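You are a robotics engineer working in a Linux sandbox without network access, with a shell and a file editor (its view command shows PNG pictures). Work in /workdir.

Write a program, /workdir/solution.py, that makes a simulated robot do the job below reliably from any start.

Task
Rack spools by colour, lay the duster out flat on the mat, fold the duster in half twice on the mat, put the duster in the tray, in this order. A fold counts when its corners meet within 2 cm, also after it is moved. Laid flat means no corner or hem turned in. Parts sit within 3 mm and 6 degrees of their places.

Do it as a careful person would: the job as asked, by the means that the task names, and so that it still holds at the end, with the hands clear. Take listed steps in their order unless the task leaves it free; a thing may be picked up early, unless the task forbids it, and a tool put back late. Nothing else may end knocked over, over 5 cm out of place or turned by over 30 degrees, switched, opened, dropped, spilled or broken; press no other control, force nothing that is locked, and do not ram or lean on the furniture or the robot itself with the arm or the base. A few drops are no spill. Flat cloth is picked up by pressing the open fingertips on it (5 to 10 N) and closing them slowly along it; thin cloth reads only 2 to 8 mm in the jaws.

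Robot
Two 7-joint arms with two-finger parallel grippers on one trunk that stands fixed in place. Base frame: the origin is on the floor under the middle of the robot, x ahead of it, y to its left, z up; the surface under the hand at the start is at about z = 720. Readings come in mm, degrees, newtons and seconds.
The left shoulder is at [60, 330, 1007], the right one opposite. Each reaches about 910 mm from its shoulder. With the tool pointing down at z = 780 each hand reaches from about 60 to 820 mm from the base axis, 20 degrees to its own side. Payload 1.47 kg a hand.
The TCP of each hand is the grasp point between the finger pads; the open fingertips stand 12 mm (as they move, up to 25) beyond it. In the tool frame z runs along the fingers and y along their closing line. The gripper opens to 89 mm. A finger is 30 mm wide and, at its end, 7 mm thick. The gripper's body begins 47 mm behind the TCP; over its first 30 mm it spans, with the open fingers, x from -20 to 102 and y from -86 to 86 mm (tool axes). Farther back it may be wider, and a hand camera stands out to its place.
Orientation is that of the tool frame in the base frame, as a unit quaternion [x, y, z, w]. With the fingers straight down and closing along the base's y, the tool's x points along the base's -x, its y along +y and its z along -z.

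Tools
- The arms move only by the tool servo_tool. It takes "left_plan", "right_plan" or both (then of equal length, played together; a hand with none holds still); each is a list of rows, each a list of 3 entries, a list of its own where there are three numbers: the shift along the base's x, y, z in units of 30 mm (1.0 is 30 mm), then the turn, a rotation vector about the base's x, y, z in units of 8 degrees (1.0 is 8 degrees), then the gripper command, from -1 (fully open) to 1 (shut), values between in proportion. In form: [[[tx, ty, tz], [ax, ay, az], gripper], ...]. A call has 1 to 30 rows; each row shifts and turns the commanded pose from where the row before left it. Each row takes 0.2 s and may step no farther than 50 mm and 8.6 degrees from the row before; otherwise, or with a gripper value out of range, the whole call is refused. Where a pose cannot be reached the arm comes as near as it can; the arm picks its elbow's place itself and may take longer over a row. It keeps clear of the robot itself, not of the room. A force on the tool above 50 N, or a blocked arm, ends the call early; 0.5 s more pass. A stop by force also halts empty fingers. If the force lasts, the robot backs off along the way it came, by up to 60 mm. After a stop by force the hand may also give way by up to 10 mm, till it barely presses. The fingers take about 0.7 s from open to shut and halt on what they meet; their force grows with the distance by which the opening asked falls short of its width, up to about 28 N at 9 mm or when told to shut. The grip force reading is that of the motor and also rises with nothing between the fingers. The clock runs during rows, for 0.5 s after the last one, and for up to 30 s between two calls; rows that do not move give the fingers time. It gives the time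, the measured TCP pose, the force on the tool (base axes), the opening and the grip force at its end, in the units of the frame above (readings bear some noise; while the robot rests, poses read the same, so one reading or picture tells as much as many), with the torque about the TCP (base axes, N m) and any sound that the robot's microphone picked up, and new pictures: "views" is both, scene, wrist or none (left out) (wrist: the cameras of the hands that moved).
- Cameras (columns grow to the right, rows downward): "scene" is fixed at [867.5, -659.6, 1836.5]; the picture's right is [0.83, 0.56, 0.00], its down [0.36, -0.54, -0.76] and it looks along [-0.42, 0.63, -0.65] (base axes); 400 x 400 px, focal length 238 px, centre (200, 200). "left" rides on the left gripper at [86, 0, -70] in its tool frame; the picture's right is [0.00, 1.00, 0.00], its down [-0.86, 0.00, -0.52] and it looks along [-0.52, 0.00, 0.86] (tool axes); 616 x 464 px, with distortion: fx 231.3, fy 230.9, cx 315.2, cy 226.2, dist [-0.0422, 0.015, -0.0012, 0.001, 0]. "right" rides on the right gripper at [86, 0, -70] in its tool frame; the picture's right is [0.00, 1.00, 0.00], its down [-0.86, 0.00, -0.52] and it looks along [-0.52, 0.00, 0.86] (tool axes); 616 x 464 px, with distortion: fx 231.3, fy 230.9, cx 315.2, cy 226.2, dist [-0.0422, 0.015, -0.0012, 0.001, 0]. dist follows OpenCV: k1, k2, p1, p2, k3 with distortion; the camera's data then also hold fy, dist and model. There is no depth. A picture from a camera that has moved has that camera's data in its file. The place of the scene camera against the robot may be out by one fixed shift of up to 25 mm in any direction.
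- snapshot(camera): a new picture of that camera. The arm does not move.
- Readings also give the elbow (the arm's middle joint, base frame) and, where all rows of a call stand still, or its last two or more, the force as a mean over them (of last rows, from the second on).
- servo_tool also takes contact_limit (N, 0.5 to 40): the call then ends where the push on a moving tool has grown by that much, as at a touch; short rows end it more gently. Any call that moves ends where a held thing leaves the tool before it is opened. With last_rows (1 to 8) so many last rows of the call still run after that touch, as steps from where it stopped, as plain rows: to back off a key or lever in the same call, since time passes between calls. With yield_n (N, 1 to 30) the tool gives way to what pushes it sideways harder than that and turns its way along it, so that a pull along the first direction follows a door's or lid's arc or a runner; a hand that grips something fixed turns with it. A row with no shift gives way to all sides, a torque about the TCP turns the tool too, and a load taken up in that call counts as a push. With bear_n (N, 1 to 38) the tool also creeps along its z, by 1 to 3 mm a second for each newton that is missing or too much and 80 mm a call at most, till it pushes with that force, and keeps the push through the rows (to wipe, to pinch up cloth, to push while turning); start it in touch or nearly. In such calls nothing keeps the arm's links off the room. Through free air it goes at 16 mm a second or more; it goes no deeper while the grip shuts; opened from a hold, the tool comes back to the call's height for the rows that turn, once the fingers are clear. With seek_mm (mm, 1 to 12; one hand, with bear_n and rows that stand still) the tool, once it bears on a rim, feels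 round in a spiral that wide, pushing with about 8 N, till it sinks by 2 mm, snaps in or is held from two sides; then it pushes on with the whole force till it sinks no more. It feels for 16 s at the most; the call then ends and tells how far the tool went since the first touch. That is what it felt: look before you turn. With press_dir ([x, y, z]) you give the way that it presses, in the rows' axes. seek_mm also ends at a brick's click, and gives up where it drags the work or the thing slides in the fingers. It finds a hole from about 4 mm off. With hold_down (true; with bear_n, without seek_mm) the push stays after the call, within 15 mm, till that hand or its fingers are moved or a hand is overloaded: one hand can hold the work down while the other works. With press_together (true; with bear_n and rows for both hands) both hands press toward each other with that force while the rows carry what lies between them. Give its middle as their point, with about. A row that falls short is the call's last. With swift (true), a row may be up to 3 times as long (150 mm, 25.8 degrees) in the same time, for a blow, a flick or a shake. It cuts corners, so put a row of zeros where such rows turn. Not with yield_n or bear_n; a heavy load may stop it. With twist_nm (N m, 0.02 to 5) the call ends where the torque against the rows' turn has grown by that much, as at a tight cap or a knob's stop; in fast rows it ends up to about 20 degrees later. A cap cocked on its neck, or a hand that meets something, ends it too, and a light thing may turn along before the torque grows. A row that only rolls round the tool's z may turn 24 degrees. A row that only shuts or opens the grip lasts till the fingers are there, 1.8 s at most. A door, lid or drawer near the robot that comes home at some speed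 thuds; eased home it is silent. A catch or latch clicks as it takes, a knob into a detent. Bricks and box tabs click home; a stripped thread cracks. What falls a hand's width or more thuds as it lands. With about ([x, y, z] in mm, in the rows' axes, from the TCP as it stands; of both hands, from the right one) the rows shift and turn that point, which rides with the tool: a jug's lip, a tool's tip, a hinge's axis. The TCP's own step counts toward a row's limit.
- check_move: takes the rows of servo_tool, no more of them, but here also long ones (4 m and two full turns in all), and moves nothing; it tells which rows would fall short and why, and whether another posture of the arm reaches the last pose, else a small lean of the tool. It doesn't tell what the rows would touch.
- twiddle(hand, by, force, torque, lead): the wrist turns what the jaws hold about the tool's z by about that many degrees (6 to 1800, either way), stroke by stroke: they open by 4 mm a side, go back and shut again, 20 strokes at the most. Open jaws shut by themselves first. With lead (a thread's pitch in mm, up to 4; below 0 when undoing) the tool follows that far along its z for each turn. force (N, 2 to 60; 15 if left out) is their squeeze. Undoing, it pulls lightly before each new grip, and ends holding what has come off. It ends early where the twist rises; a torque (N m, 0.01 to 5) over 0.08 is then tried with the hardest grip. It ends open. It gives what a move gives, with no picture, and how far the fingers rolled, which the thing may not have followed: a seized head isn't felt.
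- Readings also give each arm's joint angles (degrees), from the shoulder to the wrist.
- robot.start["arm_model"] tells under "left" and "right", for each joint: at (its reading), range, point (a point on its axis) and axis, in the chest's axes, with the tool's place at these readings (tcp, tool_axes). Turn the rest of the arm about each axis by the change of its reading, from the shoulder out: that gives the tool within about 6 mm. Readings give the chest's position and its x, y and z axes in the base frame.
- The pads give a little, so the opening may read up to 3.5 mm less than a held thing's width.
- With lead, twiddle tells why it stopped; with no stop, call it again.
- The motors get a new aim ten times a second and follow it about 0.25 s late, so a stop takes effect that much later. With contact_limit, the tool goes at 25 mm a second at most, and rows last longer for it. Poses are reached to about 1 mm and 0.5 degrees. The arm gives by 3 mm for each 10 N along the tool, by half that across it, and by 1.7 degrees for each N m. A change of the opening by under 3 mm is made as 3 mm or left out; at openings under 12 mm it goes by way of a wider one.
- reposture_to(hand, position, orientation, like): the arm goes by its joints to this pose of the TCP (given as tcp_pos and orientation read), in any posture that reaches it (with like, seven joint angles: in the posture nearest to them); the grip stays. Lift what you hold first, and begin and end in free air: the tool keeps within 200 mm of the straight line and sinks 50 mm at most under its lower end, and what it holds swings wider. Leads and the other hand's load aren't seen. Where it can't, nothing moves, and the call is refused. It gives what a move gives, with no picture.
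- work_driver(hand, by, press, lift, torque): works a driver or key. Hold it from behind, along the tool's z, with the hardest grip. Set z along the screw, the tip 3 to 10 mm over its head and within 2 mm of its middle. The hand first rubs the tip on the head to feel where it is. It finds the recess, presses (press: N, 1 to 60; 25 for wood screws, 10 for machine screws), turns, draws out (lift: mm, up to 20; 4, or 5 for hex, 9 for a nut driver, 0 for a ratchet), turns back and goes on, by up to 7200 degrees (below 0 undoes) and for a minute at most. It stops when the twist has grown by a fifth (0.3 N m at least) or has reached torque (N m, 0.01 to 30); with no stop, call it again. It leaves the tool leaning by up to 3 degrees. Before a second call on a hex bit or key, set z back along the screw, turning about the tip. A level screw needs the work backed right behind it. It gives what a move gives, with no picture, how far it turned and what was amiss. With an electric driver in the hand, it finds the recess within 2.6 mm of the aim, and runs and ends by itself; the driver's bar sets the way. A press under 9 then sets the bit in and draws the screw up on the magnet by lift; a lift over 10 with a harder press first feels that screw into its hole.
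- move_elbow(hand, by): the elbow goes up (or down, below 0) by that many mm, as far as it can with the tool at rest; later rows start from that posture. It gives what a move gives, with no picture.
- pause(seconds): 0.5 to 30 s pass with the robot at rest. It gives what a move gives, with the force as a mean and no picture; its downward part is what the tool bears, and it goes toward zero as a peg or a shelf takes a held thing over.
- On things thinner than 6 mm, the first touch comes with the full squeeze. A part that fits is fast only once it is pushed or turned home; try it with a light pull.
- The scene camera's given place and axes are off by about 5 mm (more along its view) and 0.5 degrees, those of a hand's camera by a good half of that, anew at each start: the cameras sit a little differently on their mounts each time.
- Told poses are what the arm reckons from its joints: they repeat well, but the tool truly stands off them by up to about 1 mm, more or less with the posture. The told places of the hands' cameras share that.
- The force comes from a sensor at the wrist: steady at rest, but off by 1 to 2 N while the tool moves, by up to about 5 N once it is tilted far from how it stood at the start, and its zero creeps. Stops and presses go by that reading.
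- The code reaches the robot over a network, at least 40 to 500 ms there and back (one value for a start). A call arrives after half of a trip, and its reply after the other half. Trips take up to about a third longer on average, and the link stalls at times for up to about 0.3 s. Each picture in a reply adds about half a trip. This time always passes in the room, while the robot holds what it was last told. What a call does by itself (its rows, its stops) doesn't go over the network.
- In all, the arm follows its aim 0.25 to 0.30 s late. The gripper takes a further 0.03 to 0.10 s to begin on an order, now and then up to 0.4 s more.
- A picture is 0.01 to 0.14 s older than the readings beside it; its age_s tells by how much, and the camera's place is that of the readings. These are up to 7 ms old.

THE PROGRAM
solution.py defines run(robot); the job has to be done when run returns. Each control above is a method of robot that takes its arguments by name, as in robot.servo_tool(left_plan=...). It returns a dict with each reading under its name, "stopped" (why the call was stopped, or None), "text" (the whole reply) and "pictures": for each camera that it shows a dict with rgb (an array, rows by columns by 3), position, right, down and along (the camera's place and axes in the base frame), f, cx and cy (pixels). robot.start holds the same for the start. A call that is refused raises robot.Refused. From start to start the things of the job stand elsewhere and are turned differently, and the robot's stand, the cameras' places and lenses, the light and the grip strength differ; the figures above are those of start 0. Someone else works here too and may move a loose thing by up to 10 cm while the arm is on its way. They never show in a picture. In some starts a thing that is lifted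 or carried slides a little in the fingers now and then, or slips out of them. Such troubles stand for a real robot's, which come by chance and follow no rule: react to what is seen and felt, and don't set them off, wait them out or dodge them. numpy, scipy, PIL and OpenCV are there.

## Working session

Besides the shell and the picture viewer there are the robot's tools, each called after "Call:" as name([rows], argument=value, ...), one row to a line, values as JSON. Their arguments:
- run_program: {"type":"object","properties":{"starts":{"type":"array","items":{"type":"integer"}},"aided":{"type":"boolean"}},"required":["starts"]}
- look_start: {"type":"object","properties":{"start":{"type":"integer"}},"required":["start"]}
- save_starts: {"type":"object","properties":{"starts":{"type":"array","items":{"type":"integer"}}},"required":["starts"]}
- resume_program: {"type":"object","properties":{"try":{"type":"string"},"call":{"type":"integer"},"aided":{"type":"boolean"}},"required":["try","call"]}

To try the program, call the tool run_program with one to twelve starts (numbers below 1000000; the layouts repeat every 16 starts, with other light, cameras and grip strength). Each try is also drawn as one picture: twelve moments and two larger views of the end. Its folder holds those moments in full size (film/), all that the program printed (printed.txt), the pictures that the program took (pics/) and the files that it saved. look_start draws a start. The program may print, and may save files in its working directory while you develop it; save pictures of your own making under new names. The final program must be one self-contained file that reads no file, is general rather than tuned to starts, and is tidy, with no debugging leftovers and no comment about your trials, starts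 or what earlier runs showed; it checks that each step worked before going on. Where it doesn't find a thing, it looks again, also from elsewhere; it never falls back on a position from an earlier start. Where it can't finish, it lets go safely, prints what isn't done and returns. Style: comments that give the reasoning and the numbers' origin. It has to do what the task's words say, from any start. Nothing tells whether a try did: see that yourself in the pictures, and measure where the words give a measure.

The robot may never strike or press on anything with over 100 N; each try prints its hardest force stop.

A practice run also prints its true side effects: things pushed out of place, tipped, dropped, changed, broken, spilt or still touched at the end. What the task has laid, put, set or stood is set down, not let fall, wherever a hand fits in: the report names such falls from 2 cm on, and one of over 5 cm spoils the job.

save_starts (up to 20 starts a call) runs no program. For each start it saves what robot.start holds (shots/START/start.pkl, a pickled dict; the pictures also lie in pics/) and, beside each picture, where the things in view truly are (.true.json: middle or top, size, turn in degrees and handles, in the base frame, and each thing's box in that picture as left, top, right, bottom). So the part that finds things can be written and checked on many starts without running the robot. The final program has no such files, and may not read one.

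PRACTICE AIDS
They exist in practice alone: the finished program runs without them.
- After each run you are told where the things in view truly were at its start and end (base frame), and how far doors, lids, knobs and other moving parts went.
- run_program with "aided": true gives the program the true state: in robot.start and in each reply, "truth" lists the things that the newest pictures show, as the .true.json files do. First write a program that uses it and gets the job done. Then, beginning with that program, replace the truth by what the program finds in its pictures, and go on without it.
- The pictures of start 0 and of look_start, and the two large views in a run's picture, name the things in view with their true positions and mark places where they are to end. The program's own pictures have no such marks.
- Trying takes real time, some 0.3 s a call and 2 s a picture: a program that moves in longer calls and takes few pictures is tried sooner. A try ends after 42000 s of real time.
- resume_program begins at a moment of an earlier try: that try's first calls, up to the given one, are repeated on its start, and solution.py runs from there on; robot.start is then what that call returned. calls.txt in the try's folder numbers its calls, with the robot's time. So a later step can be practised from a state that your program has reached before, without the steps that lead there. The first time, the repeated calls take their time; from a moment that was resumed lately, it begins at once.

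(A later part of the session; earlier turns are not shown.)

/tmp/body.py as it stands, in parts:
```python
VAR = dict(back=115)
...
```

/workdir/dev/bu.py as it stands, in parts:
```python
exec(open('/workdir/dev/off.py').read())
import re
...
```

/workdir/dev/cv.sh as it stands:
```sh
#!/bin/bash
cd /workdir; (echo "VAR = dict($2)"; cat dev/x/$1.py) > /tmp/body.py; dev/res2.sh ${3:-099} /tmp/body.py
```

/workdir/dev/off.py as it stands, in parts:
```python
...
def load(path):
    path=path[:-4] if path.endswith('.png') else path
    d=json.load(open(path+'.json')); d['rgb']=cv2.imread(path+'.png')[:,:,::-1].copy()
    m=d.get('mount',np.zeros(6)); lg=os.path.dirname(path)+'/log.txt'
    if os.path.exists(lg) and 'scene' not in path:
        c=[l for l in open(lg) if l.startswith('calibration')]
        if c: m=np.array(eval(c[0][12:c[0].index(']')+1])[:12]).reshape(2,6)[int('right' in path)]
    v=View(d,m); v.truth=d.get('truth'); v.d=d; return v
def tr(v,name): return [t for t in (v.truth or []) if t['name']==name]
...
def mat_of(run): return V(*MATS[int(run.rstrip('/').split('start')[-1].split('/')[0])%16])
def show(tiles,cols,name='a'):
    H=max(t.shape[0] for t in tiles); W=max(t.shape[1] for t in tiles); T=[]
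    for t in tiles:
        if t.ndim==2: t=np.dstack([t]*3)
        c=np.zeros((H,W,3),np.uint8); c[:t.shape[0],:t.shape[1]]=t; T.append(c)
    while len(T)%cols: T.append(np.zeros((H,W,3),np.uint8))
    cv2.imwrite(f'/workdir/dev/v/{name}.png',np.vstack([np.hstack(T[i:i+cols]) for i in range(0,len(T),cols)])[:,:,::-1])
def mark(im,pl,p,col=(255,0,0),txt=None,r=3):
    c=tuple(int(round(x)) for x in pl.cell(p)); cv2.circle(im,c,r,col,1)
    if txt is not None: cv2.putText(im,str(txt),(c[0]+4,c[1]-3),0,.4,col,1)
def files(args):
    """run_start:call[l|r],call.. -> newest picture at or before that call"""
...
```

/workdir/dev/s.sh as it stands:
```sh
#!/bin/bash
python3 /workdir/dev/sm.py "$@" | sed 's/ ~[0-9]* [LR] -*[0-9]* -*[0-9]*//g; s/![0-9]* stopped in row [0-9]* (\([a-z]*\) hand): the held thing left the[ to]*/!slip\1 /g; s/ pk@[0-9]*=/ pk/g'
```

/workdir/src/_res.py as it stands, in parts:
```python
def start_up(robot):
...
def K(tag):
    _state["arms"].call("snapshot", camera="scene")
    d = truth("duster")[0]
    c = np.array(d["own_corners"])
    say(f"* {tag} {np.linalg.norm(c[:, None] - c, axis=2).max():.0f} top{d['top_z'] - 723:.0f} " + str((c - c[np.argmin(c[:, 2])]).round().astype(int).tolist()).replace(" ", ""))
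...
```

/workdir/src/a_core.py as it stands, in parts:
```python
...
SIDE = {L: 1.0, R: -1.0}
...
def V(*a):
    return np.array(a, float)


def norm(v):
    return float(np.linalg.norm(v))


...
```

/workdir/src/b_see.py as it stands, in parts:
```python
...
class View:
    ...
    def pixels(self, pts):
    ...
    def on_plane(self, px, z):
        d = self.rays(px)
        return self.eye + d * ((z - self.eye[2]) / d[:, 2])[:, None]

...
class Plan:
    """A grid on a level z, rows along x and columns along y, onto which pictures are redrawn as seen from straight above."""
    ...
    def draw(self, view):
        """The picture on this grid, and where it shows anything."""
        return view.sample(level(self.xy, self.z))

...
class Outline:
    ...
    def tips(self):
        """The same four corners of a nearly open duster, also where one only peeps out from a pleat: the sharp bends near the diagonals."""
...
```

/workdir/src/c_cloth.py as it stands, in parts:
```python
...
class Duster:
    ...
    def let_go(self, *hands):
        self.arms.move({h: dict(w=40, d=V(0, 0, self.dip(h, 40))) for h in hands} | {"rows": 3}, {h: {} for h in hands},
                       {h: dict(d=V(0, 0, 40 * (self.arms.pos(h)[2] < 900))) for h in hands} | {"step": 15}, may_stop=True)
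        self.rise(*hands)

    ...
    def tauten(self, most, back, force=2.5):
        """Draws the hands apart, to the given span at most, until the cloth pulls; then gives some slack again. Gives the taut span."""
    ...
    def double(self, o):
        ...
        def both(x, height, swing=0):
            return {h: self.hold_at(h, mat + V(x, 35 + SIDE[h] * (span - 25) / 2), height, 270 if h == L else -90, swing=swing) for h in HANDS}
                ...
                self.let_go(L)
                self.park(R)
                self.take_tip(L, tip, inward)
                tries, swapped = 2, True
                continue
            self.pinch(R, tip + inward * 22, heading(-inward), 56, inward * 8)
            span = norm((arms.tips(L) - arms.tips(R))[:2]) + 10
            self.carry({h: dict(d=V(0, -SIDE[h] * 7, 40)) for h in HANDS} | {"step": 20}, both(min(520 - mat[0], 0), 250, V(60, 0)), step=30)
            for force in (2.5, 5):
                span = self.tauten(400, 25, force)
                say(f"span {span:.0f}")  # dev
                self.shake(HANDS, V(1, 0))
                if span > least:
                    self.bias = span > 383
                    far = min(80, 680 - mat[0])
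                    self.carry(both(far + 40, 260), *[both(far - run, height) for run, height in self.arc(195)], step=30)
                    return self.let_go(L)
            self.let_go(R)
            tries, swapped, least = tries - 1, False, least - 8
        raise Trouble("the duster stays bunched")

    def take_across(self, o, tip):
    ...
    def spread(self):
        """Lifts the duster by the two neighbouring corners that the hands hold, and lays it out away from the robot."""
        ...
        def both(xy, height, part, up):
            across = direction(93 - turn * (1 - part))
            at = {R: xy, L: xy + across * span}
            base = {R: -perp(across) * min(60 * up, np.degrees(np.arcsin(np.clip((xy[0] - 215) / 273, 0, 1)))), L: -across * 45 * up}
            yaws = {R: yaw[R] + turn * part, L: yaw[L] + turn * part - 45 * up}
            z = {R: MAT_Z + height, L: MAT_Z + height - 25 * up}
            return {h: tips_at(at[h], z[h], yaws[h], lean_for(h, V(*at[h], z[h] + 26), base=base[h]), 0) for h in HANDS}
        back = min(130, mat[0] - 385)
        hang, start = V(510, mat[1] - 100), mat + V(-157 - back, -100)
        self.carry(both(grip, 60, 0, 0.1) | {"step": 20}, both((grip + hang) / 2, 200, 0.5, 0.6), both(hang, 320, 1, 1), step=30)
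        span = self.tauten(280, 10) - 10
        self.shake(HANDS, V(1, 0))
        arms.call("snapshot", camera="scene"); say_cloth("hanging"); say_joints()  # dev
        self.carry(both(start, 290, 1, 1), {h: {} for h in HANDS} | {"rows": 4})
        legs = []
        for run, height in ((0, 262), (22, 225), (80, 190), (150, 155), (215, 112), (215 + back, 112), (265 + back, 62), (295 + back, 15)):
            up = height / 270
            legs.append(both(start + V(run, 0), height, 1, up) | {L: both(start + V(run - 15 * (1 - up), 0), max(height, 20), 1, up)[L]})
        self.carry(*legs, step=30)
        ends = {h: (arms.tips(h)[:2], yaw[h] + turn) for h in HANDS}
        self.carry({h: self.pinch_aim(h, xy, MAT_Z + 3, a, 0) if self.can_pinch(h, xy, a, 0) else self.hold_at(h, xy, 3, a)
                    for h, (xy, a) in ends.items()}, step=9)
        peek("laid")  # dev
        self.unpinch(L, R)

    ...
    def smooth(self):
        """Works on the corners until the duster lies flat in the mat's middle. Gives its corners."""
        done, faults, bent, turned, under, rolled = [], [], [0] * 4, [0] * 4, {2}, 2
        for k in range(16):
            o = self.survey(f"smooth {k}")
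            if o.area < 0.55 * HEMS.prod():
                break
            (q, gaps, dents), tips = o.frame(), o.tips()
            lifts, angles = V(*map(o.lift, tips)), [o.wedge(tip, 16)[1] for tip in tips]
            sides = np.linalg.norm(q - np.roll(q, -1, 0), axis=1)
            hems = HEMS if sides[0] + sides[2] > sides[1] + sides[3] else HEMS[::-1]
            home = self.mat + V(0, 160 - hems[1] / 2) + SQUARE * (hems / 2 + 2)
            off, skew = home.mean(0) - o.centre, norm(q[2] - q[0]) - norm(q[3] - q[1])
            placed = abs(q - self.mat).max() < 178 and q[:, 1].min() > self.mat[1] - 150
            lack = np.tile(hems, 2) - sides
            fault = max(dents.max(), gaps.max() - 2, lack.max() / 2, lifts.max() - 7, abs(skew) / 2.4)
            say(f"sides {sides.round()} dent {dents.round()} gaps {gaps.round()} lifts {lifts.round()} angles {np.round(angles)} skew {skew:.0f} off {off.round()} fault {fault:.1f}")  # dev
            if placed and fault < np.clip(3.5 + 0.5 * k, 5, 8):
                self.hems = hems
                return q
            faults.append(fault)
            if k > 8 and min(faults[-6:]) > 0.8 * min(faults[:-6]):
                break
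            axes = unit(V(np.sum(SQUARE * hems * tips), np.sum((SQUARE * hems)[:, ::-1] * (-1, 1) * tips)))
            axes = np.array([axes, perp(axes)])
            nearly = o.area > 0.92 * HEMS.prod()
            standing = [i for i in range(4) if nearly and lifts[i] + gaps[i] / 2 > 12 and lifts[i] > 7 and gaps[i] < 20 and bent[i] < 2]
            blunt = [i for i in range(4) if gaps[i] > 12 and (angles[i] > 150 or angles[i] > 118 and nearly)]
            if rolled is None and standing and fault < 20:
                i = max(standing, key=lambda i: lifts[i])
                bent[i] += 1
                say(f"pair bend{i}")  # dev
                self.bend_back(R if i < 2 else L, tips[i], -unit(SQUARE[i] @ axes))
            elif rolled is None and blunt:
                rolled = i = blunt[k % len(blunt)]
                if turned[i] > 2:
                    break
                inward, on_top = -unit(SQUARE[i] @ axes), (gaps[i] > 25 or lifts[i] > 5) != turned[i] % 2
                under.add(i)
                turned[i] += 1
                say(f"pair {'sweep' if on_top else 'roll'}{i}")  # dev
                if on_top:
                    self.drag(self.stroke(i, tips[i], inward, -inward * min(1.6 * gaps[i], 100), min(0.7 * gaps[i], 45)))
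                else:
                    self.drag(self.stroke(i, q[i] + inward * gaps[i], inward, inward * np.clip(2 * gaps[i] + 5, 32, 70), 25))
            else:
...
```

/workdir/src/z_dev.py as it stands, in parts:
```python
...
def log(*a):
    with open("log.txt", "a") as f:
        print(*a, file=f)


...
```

View /workdir/dev/v/a.png

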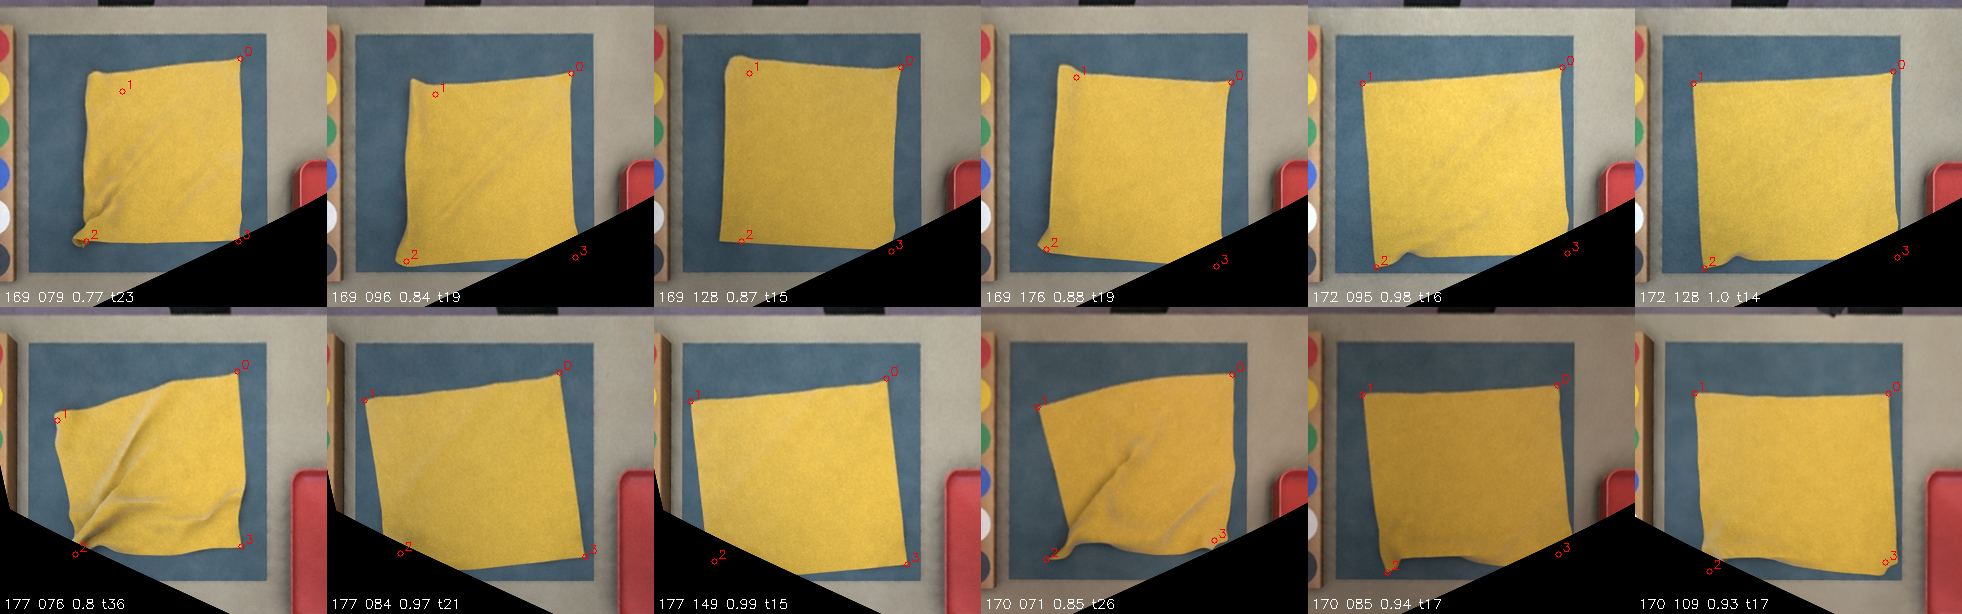

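```bash
cd /workdir && for s in 172 175 176 178; do grep -B6 -E "TROUBLE (the duster slipped|stopped)" runs/160_start$s/log.txt | grep -vE "the force on the tool changed|tip \[" | cut -c1-175 | sed -E 's/ t=[0-9]+//; s/; the commanded.*//' | tail -n 16; done
```

```text
[368] span 357
   ! 371 stopped in row 14 (left hand): the held thing left the tool
[371] TROUBLE the duster slipped | l [521, 209, 998] y270 l0,-0 F[0.4, 0.2, 0.2] g0.7 | r [519, -191, 995] y-90 l-0,-0 F[0.1, 0.3, -0.3] g2.1
--
[402] pinch w56 | r [470, -26, 749] y-111 l0,0 F[-0.3, 1.1, 6.8] g2.8
[404] taut | l [520, 176, 999] y270 l-0,0 F[0.5, -1.8, 0.2] g2.1 | r [518, -157, 995] y-90 l-0,-0 F[0.0, 2.4, 0.1] g2.8
[405] span 335
   ! 408 stopped in row 16 (right hand): the held thing left the tool
[408] TROUBLE the duster slipped | l [520, 201, 998] y270 l-0,0 F[0.2, 0.2, -0.2] g2.1 | r [518, -182, 995] y-90 l-0,-0 F[-0.3, 0.4, 0.4] g0.0
--
[612] corner [ 504. -132.] out -127
[617] pinch w56 | l [540, -96, 751] y47 l-0,-0 F[1.0, 0.3, 7.1] g2.8
[624] trail area 39.1 open 0.5 top 756 [[530,56,724],[536,290,751],[515,97,724],[558,-71,730]]
[632] pinch w40 | l [556, -50, 749] y100 l0,-0 F[-1.8, 0.1, 6.8] g2.1
   ! 634 stopped in row 24 (left hand): the held thing left the tool
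[634] TROUBLE stopped in row 24 (left hand): the held thing left the tool
[333] pinch w40 | l [609, 107, 749] y237 l0,-0 F[-1.6, -0.5, 7.5] g0.7
[338] pinch w45 | l [605, 102, 750] y237 l1,-0 F[-3.3, -0.3, 7.9] g3.3
[344] trail area 41.1 open 0.53 top 754 [[443,77,724],[408,-62,724],[412,20,726],[429,270,733]]
[349] pinch w56 | r [418, -50, 749] y-75 l0,0 F[1.1, 0.5, 7.3] g2.2
   ! 351 stopped in row 15 (left hand): the held thing left the tool
[351] TROUBLE the duster slipped | l [501, 192, 999] y270 l0,0 F[-0.7, -0.3, 0.4] g0.0 | r [499, -172, 996] y-90 l-0,-0 F[0.7, 0.9, 0.0] g2.2
--
[388] pinch w56 | r [486, -67, 749] y-64 l1,0 F[0.1, 1.2, 8.0] g2.2
[390] taut | l [501, 197, 999] y270 l0,-0 F[-0.2, -2.1, -0.2] g3.0 | r [498, -177, 993] y-90 l-1,0 F[1.0, 3.1, 0.1] g2.2
[391] span 375
[394] TROUBLE the duster slipped | l [500, 208, 999] y270 l-0,0 F[-0.4, -0.2, 0.3] g3.0 | r [498, -188, 994] y-90 l-1,0 F[0.9, 0.6, 0.2] g0.7
[421] pinch w56 | r [506, 63, 748] y-116 l1,0 F[3.2, -2.1, 7.7] g2.9
[423] taut | l [522, 210, 998] y270 l0,-0 F[0.0, -3.2, 0.7] g2.1 | r [514, -90, 994] y-90 l-0,-0 F[1.0, 1.5, -0.2] g2.3
[424] span 302
[427] TROUBLE the duster slipped | l [523, 219, 998] y270 l-0,-0 F[0.3, -1.2, 0.8] g0.0 | r [513, -100, 993] y-90 l-0,-1 F[0.8, -0.5, -0.3] g2.3
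--
[485] pinch w56 | r [632, 36, 749] y-76 l-1,0 F[-4.0, -1.6, 7.4] g12.7
[487] taut | l [521, 245, 999] y270 l0,-0 F[0.4, -3.6, 0.8] g2.1 | r [520, -126, 993] y-90 l0,-0 F[0.8, 2.0, -0.8] g12.5
[488] span 373
   ! 491 stopped in row 10 (right hand): the held thing left the tool
[491] TROUBLE the duster slipped | l [521, 256, 999] y270 l0,-0 F[0.2, -1.1, 1.1] g2.1 | r [520, -138, 993] y-90 l0,-0 F[1.0, -0.2, -0.6] g0.0
[244] pinch w56 | r [630, -89, 749] y-82 l0,0 F[-0.8, -0.5, 6.1] g1.7
[249] pinch w61 | r [630, -81, 749] y-82 l1,0 F[0.8, 0.0, 6.4] g10.5
[251] taut | l [520, 140, 999] y270 l0,0 F[-0.8, -2.6, -0.4] g1.7 | r [517, -219, 993] y-90 l-1,-0 F[-0.5, 2.0, -0.4] g9.9
[252] span 359
[255] TROUBLE the duster slipped | l [520, 151, 998] y270 l0,-0 F[-0.6, -0.2, -0.5] g1.7 | r [518, -231, 993] y-90 l-1,-0 F[-0.3, -0.2, -0.5] g0.3
```

```bash
cd /workdir && python3 - <<'E'
s=open('src/c_cloth.py').read()
s=s.replace('''            for force in (2.5, 5):
                span = self.tauten(400, 25, force)
''','''            most, force = 400, 2.5
            for _ in range(2):
                span = self.tauten(most, 25, force)
''').replace('''                    return self.let_go(L)
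            self.let_go(R)
''','''                    return self.let_go(L)
                if span > least - 16:
                    most, force = span + 17, 5
            self.let_go(R)
''')
s=s.replace('''(265 + back, 62), (295 + back, 15)):''','''(265 + back + VAR.get("o", 0), 62), (295 + back + VAR.get("o", 0), VAR.get("h", 15))):''')
s=s.replace('''        ends = {h: (arms.tips(h)[:2], yaw[h] + turn) for h in HANDS}''','''        ends = {h: (arms.tips(h)[:2] - V(VAR.get("bx", 0), VAR.get("by", 0) * SIDE[h]), yaw[h] + turn) for h in HANDS}''')
s=s.replace('for k in range(16):','for k in range(VAR.get("k", 16)):')
s=s.replace('''            faults.append(fault)
''','''            faults.append(fault)
            if k + 1 == VAR.get("k"): break  # dev
''')
open('src/c_cloth.py','w').write(s)
E
cat > dev/x/s2.py <<'E'


def run(robot):
    arms, cloth = start_up(robot)
    cloth.spread()
    with suppress(Trouble):
        cloth.smooth()
E
cat > dev/both.py <<'E'
exec(open('/workdir/dev/off.py').read())
# both.py cols scale run:call : far half of the duster from the right camera's and left camera's picture merged
cols,sc=int(sys.argv[1]),float(sys.argv[2])
T=[]
for a in sys.argv[3:]:
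  r,cs=a.split(':')
  for c in cs.split(','):
    fs=files([f'{r}:{c}r,{c}l']); n=int(os.path.basename(fs[0])[1:4]); fs=files([f'{r}:{n-1}r,{n-1}l'])
    m=mat_of(os.path.dirname(fs[0])); pl=Plan(m+V(10,20),(190,190),724,sc)
    vs=[load(f) for f in fs]; a,b=[pl.draw(v)[0] for v in vs]; w=a.shape[1]//2; im=np.hstack([a[:,:w],b[:,w:]]).copy()
    d=tr(vs[0],'duster')
    if d:
        for i,p in enumerate(d[0]['own_corners']):
            v=vs[int(p[1]>m[1]+20)]; mark(im,pl,v.on_plane(v.pixels(p),724)[0],txt=f'{i}')
    cv2.putText(im,f'{r}:{n}',(3,14),0,.45,(255,255,255),1); T.append(im)
show(T,cols)
E
for s in 170 177 172; do grep -m1 "pinch w48" runs/162_start$s/log.txt | cut -c1-60; done; python3 dev/both.py 6 1.2 162s167:79 162s168:94 162s170:71 162s172:79 162s173:80 162s175:80 162s176:71 162s177:76 162s179:71 162s180:71 162s182:84 162s177:149;  dev/cv.sh s2 "o=15,h=32,bx=25,by=12,k=3" 162
```

```text
[55 t=161] pinch w48 | l [614, -64, 749] y101 l0,-0 F[-1.6, 
[60 t=175] pinch w48 | l [566, 38, 749] y99 l0,0 F[-1.9, -1.
[64 t=177] pinch w48 | l [628, 28, 750] y95 l-0,-0 F[-4.0, 0
built
```

View /workdir/dev/v/a.png

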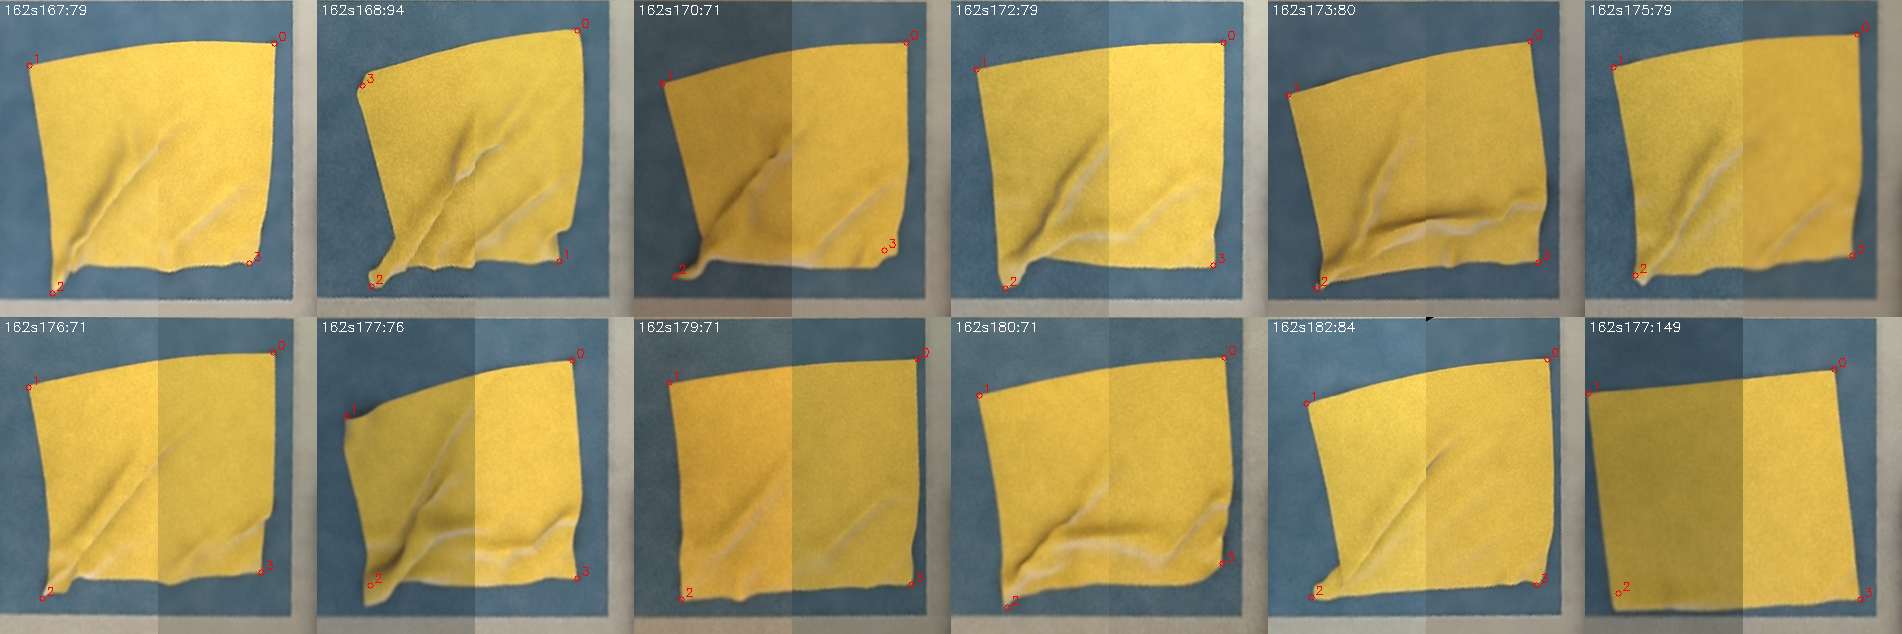

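Call:
resume_program(try="162_start170", call=55, aided=true)

```text
start 170: the program ran to its end; ended at 249 s after 34 calls; force stops 0; side effects: none; picture: runs/163_start170/film.png
truly, at the start (base frame, mm): spool middle [609.0, -655.0, 746.0], turned 136.0 degrees; spool middle [555.0, -522.0, 746.0], turned 24.0 degrees; spool middle [749.0, -522.0, 746.0], turned -54.0 degrees; spool middle [621.0, -441.0, 746.0], turned -47.0 degrees; spool middle [431.0, -492.0, 746.0], turned 68.0 degrees; spool middle [746.0, -436.0, 746.0], turned -6.0 degrees; duster middle [477.0, 170.0, 737.0], its own corners [[490.0, 282.0, 721.0], [451.0, 180.0, 721.0], [462.0, 145.0, 766.0], [538.0, 214.0, 721.0]], 27% lying open; mat top [600.0, -125.0, 723.0], turned -90.0 degrees; duster tray top [730.0, 200.0, 724.0], turned -90.0 degrees; spool rack middle [605.0, -355.0, 749.0], turned -90.0 degrees; tray middle [730.0, 200.0, 731.0], turned -90.0 degrees
truly, at the end (base frame, mm): spool middle [609.0, -655.0, 746.0], turned 136.0 degrees; spool middle [555.0, -522.0, 746.0], turned 24.0 degrees; spool middle [749.0, -522.0, 746.0], turned -54.0 degrees; spool middle [621.0, -441.0, 746.0], turned -47.0 degrees; spool middle [431.0, -492.0, 746.0], turned 68.0 degrees; spool middle [746.0, -436.0, 746.0], turned -6.0 degrees; duster middle [627.0, -101.0, 725.0], its own corners [[480.0, 36.0, 724.0], [506.0, -260.0, 724.0], [766.0, -221.0, 725.0], [754.0, 49.0, 724.0]], 92% lying open; mat top [600.0, -125.0, 723.0], turned -90.0 degrees; duster tray top [730.0, 200.0, 724.0], turned -90.0 degrees; spool rack middle [605.0, -355.0, 749.0], turned -90.0 degrees; tray middle [730.0, 200.0, 731.0], turned -90.0 degrees
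```

Call:
resume_program(try="162_start172", call=64, aided=true)

```text
start 172: the program ran to its end; ended at 254 s after 33 calls; force stops 0; side effects: none; picture: runs/164_start172/film.png
truly, at the start (base frame, mm): spool middle [524.0, -502.0, 746.0], turned 170.0 degrees; spool middle [422.0, -362.0, 746.0], turned 12.0 degrees; spool middle [653.0, -490.0, 746.0], turned 109.0 degrees; spool middle [504.0, -366.0, 746.0], turned -61.0 degrees; spool middle [428.0, -486.0, 746.0], turned 125.0 degrees; spool middle [584.0, -378.0, 746.0], turned 11.0 degrees; duster middle [454.0, 280.0, 735.0], its own corners [[513.0, 380.0, 721.0], [459.0, 303.0, 721.0], [409.0, 265.0, 746.0], [532.0, 311.0, 721.0]], 30% lying open; mat top [600.0, -25.0, 723.0], turned -90.0 degrees; duster tray top [730.0, 300.0, 724.0], turned -90.0 degrees; spool rack middle [605.0, -255.0, 749.0], turned -90.0 degrees
truly, at the end (base frame, mm): spool middle [524.0, -502.0, 746.0], turned 170.0 degrees; spool middle [422.0, -362.0, 746.0], turned 12.0 degrees; spool middle [653.0, -490.0, 746.0], turned 109.0 degrees; spool middle [504.0, -366.0, 746.0], turned -61.0 degrees; spool middle [428.0, -486.0, 746.0], turned 125.0 degrees; spool middle [584.0, -378.0, 746.0], turned 11.0 degrees; duster middle [624.0, -14.0, 725.0], its own corners [[478.0, 128.0, 729.0], [498.0, -169.0, 724.0], [750.0, -153.0, 728.0], [754.0, 129.0, 727.0]], 95% lying open; mat top [600.0, -25.0, 723.0], turned -90.0 degrees; duster tray top [730.0, 300.0, 724.0], turned -90.0 degrees; spool rack middle [605.0, -255.0, 749.0], turned -90.0 degrees; tray middle [730.0, 300.0, 731.0], turned -90.0 degrees
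```

Call:
resume_program(try="160_start172", call=123, aided=true)

```text
start 172: the program ran to its end; ended at 385 s after 33 calls; force stops 0; side effects: none; picture: runs/165_start172/film.png
truly, at the start (base frame, mm): spool middle [524.0, -502.0, 746.0], turned 170.0 degrees; spool middle [422.0, -362.0, 746.0], turned 12.0 degrees; spool middle [653.0, -490.0, 746.0], turned 109.0 degrees; spool middle [504.0, -366.0, 746.0], turned -61.0 degrees; spool middle [428.0, -486.0, 746.0], turned 125.0 degrees; spool middle [584.0, -378.0, 746.0], turned 11.0 degrees; duster middle [454.0, 280.0, 735.0], its own corners [[513.0, 380.0, 721.0], [459.0, 303.0, 721.0], [409.0, 265.0, 746.0], [532.0, 311.0, 721.0]], 30% lying open; mat top [600.0, -25.0, 723.0], turned -90.0 degrees; duster tray top [730.0, 300.0, 724.0], turned -90.0 degrees; spool rack middle [605.0, -255.0, 749.0], turned -90.0 degrees
truly, at the end (base frame, mm): spool middle [449.0, -255.0, 764.0], turned 169.0 degrees; spool middle [511.0, -255.0, 764.0], turned 13.0 degrees; spool middle [574.0, -255.0, 764.0], turned 108.0 degrees; spool middle [636.0, -255.0, 764.0], turned -61.0 degrees; spool middle [697.0, -255.0, 764.0], turned 125.0 degrees; spool middle [760.0, -255.0, 764.0], turned 12.0 degrees; duster middle [632.0, -18.0, 726.0], its own corners [[482.0, 120.0, 724.0], [520.0, -176.0, 724.0], [731.0, -154.0, 725.0], [757.0, 121.0, 724.0]], 90% lying open; mat top [600.0, -25.0, 723.0], turned -90.0 degrees; duster tray top [730.0, 300.0, 724.0], turned -90.0 degrees; spool rack middle [605.0, -255.0, 749.0], turned -90.0 degrees; tray middle [730.0, 300.0, 731.0], turned -90.0 degrees
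```

```bash
cd /workdir; for r in 163 164 165; do dev/s.sh $r | sed -E 's/=[0-9.]+\/f/:/g'; done; python3 dev/both.py 6 1.2 163s170:18,99 164s172:18,99 165s172:18,99
```

```text
== 170: @18:36 p02un @26:21 p13 @34:16
== 172: @17:37 p02un @25:20 p13 @33:12
== 172: @17:38 p02un @25:25 p13 @33:26
```

View /workdir/dev/v/a.png

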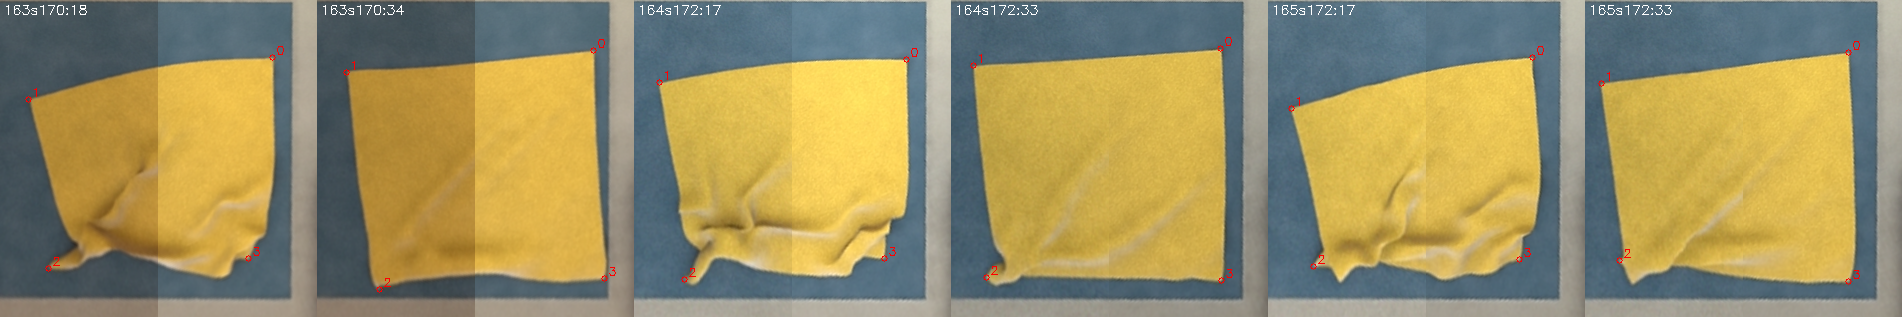

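```bash
cd /workdir && python3 - <<'E'
s=open('src/c_cloth.py').read()
s=s.replace('''(265 + back + VAR.get("o", 0), 62), (295 + back + VAR.get("o", 0), VAR.get("h", 15))):''','''(265 + back, 62), (295 + back, 15)):''')
s=s.replace(''' - V(VAR.get("bx", 0), VAR.get("by", 0) * SIDE[h]), yaw''',''', yaw''')
s=s.replace('VAR.get("k", 16)','16').replace('''            if k + 1 == VAR.get("k"): break  # dev
''','')
s=s.replace('(gaps[i] > 25 or lifts[i] > 5) != turned[i] % 2','lifts[i] > 9 and not turned[i]')
assert 'VAR' not in s
open('src/c_cloth.py','w').write(s)
E
cat > dev/gate.py <<'E'
import glob,re,sys,numpy as np
def arr(s): return np.array([float(x) for x in s.split()])
rows=[]
for d in sorted(glob.glob('/workdir/runs/*_start*')):
    r=int(d.split('/')[-1][:3])
    if r<int(sys.argv[1]): continue
    try: T=open(d+'/log.txt').read()
    except: continue
    for m in re.finditer(r'\[(\d+) [^\n]*packet \d[^\n]*(\[\[.*\]\])\n(?:   [^\n]*\n)*[^\n]*layers \[(.*?)\] over \[(.*?)\] high (-?\d+)',T):
        c=np.array(eval(m.group(2))); e=np.linalg.norm(c[:,None]-c,axis=2).max(); e2=np.linalg.norm((c[:,None]-c)[...,:2],axis=2).max()
        rows.append((e,e2,arr(m.group(3)),arr(m.group(4)),float(m.group(5)),f"{r}s{d.split('start')[-1]}:{m.group(1)}"))
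rows.sort(key=lambda r:r[0])
if __name__=='__main__':
    print(len(rows))
    print('; '.join(f"{e:.0f}/{e2:.0f} s{s[0]:.0f},{s[1]:.0f} o{o[0]:.0f},{o[1]:.0f} h{h:.0f}"+(' '+n if e>17 else '') for e,e2,s,o,h,n in rows if e>12.5))
    G=[r for r in rows if r[0]<=12.5]
    for name,f in dict(short=lambda r:np.linalg.norm(r[2]),o0=lambda r:r[3][0],o1=lambda r:r[3][1],h=lambda r:r[4]).items(): print(name,np.percentile([f(r) for r in G],[0,5,50,90,95,100]).round(1))
E
python3 dev/gate.py 137
```

```text
143
13/6 s0,2 o2,5 h9; 13/11 s0,4 o7,5 h0; 13/4 s0,0 o4,1 h12; 13/9 s0,0 o2,2 h6; 13/10 s2,0 o3,2 h6; 13/13 s13,0 o9,-2 h2; 13/6 s2,2 o4,3 h11; 13/13 s2,0 o2,2 h3; 13/13 s10,0 o-1,0 h3; 13/11 s4,7 o1,4 h1; 13/13 s0,0 o8,1 h5; 14/8 s0,0 o2,0 h10; 14/13 s7,0 o7,2 h3; 14/13 s4,2 o2,4 h7; 15/12 s10,0 o3,2 h10; 15/13 s4,0 o7,2 h5; 15/11 s11,2 o1,2 h2; 15/14 s17,2 o6,3 h7; 15/14 s0,0 o-3,2 h0; 16/16 s0,0 o6,-2 h4; 16/12 s10,4 o-6,2 h2; 16/13 s10,4 o-8,4 h0; 16/11 s0,0 o2,4 h8; 16/15 s12,7 o4,6 h1; 16/13 s9,7 o2,6 h2; 17/13 s9,2 o1,2 h3; 17/11 s0,0 o5,6 h16 137s122:548; 17/8 s0,0 o5,-0 h10 152s162:407; 17/11 s0,0 o5,2 h14 137s115:315; 17/9 s22,0 o1,0 h7 160s173:504; 18/7 s0,2 o4,1 h12 137s115:335; 18/13 s7,0 o-1,4 h3 160s170:179; 18/9 s2,0 o2,1 h8 152s166:131; 18/16 s13,2 o2,6 h14 137s116:301; 18/18 s22,0 o-17,0 h0 138s137:138; 19/19 s2,16 o7,10 h5 137s116:810; 19/17 s0,2 o3,5 h13 137s116:281; 20/19 s0,0 o6,8 h0 160s173:543; 20/14 s8,4 o0,2 h6 160s170:205; 20/20 s7,0 o8,-1 h1 160s176:347; 20/20 s14,0 o11,2 h2 160s176:373; 21/20 s20,0 o5,1 h6 160s174:191; 22/21 s25,2 o-7,3 h0 138s128:170; 22/10 s2,0 o2,2 h12 137s122:568; 22/21 s23,2 o-0,4 h2 146s133:34; 22/20 s16,10 o6,6 h1 141s133:23; 24/23 s2,0 o13,6 h6 151s140:181; 24/23 s0,0 o4,8 h6 160s173:517; 25/24 s4,0 o3,4 h7 137s119:648; 25/24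 s9,4 o2,5 h9 137s125:266; 25/24 s14,19 o-0,16 h1 144s133:22; 25/25 s0,0 o1,4 h8 137s125:246; 26/25 s30,4 o11,6 h0 138s132:146; 28/28 s0,0 o8,2 h4 151s142:172; 28/28 s13,2 o11,3 h-0 151s142:159; 29/29 s22,0 o11,-0 h2 160s176:334; 29/29 s18,0 o-1,5 h8 151s140:168; 30/30 s0,5 o9,8 h6 151s142:198; 31/30 s3,14 o10,6 h-0 138s138:139; 34/33 s13,0 o4,10 h20 137s116:487; 34/34 s0,0 o2,4 h17 137s116:467; 35/35 s0,2 o4,4 h10 137s126:350; 35/35 s35,2 o17,3 h2 138s133:129; 36/36 s0,2 o3,1 h8 137s126:330; 37/18 s4,0 o-0,1 h24 160s172:600; 39/39 s16,2 o1,0 h2 137s126:318; 40/40 s0,0 o3,2 h10 152s158:362; 41/41 s2,0 o1,1 h9 152s158:336; 95/95 s0,2 o3,-2 h10 152s166:157
short [0.  0.  2.  4.  4.2 7.3]
o0 [-3.5 -0.4  3.5  6.7  7.3  8.3]
o1 [-0.8  0.4  1.6  3.8  4.7  5.9]
h [-3.   0.7  5.   7.7  9.  10. ]
```

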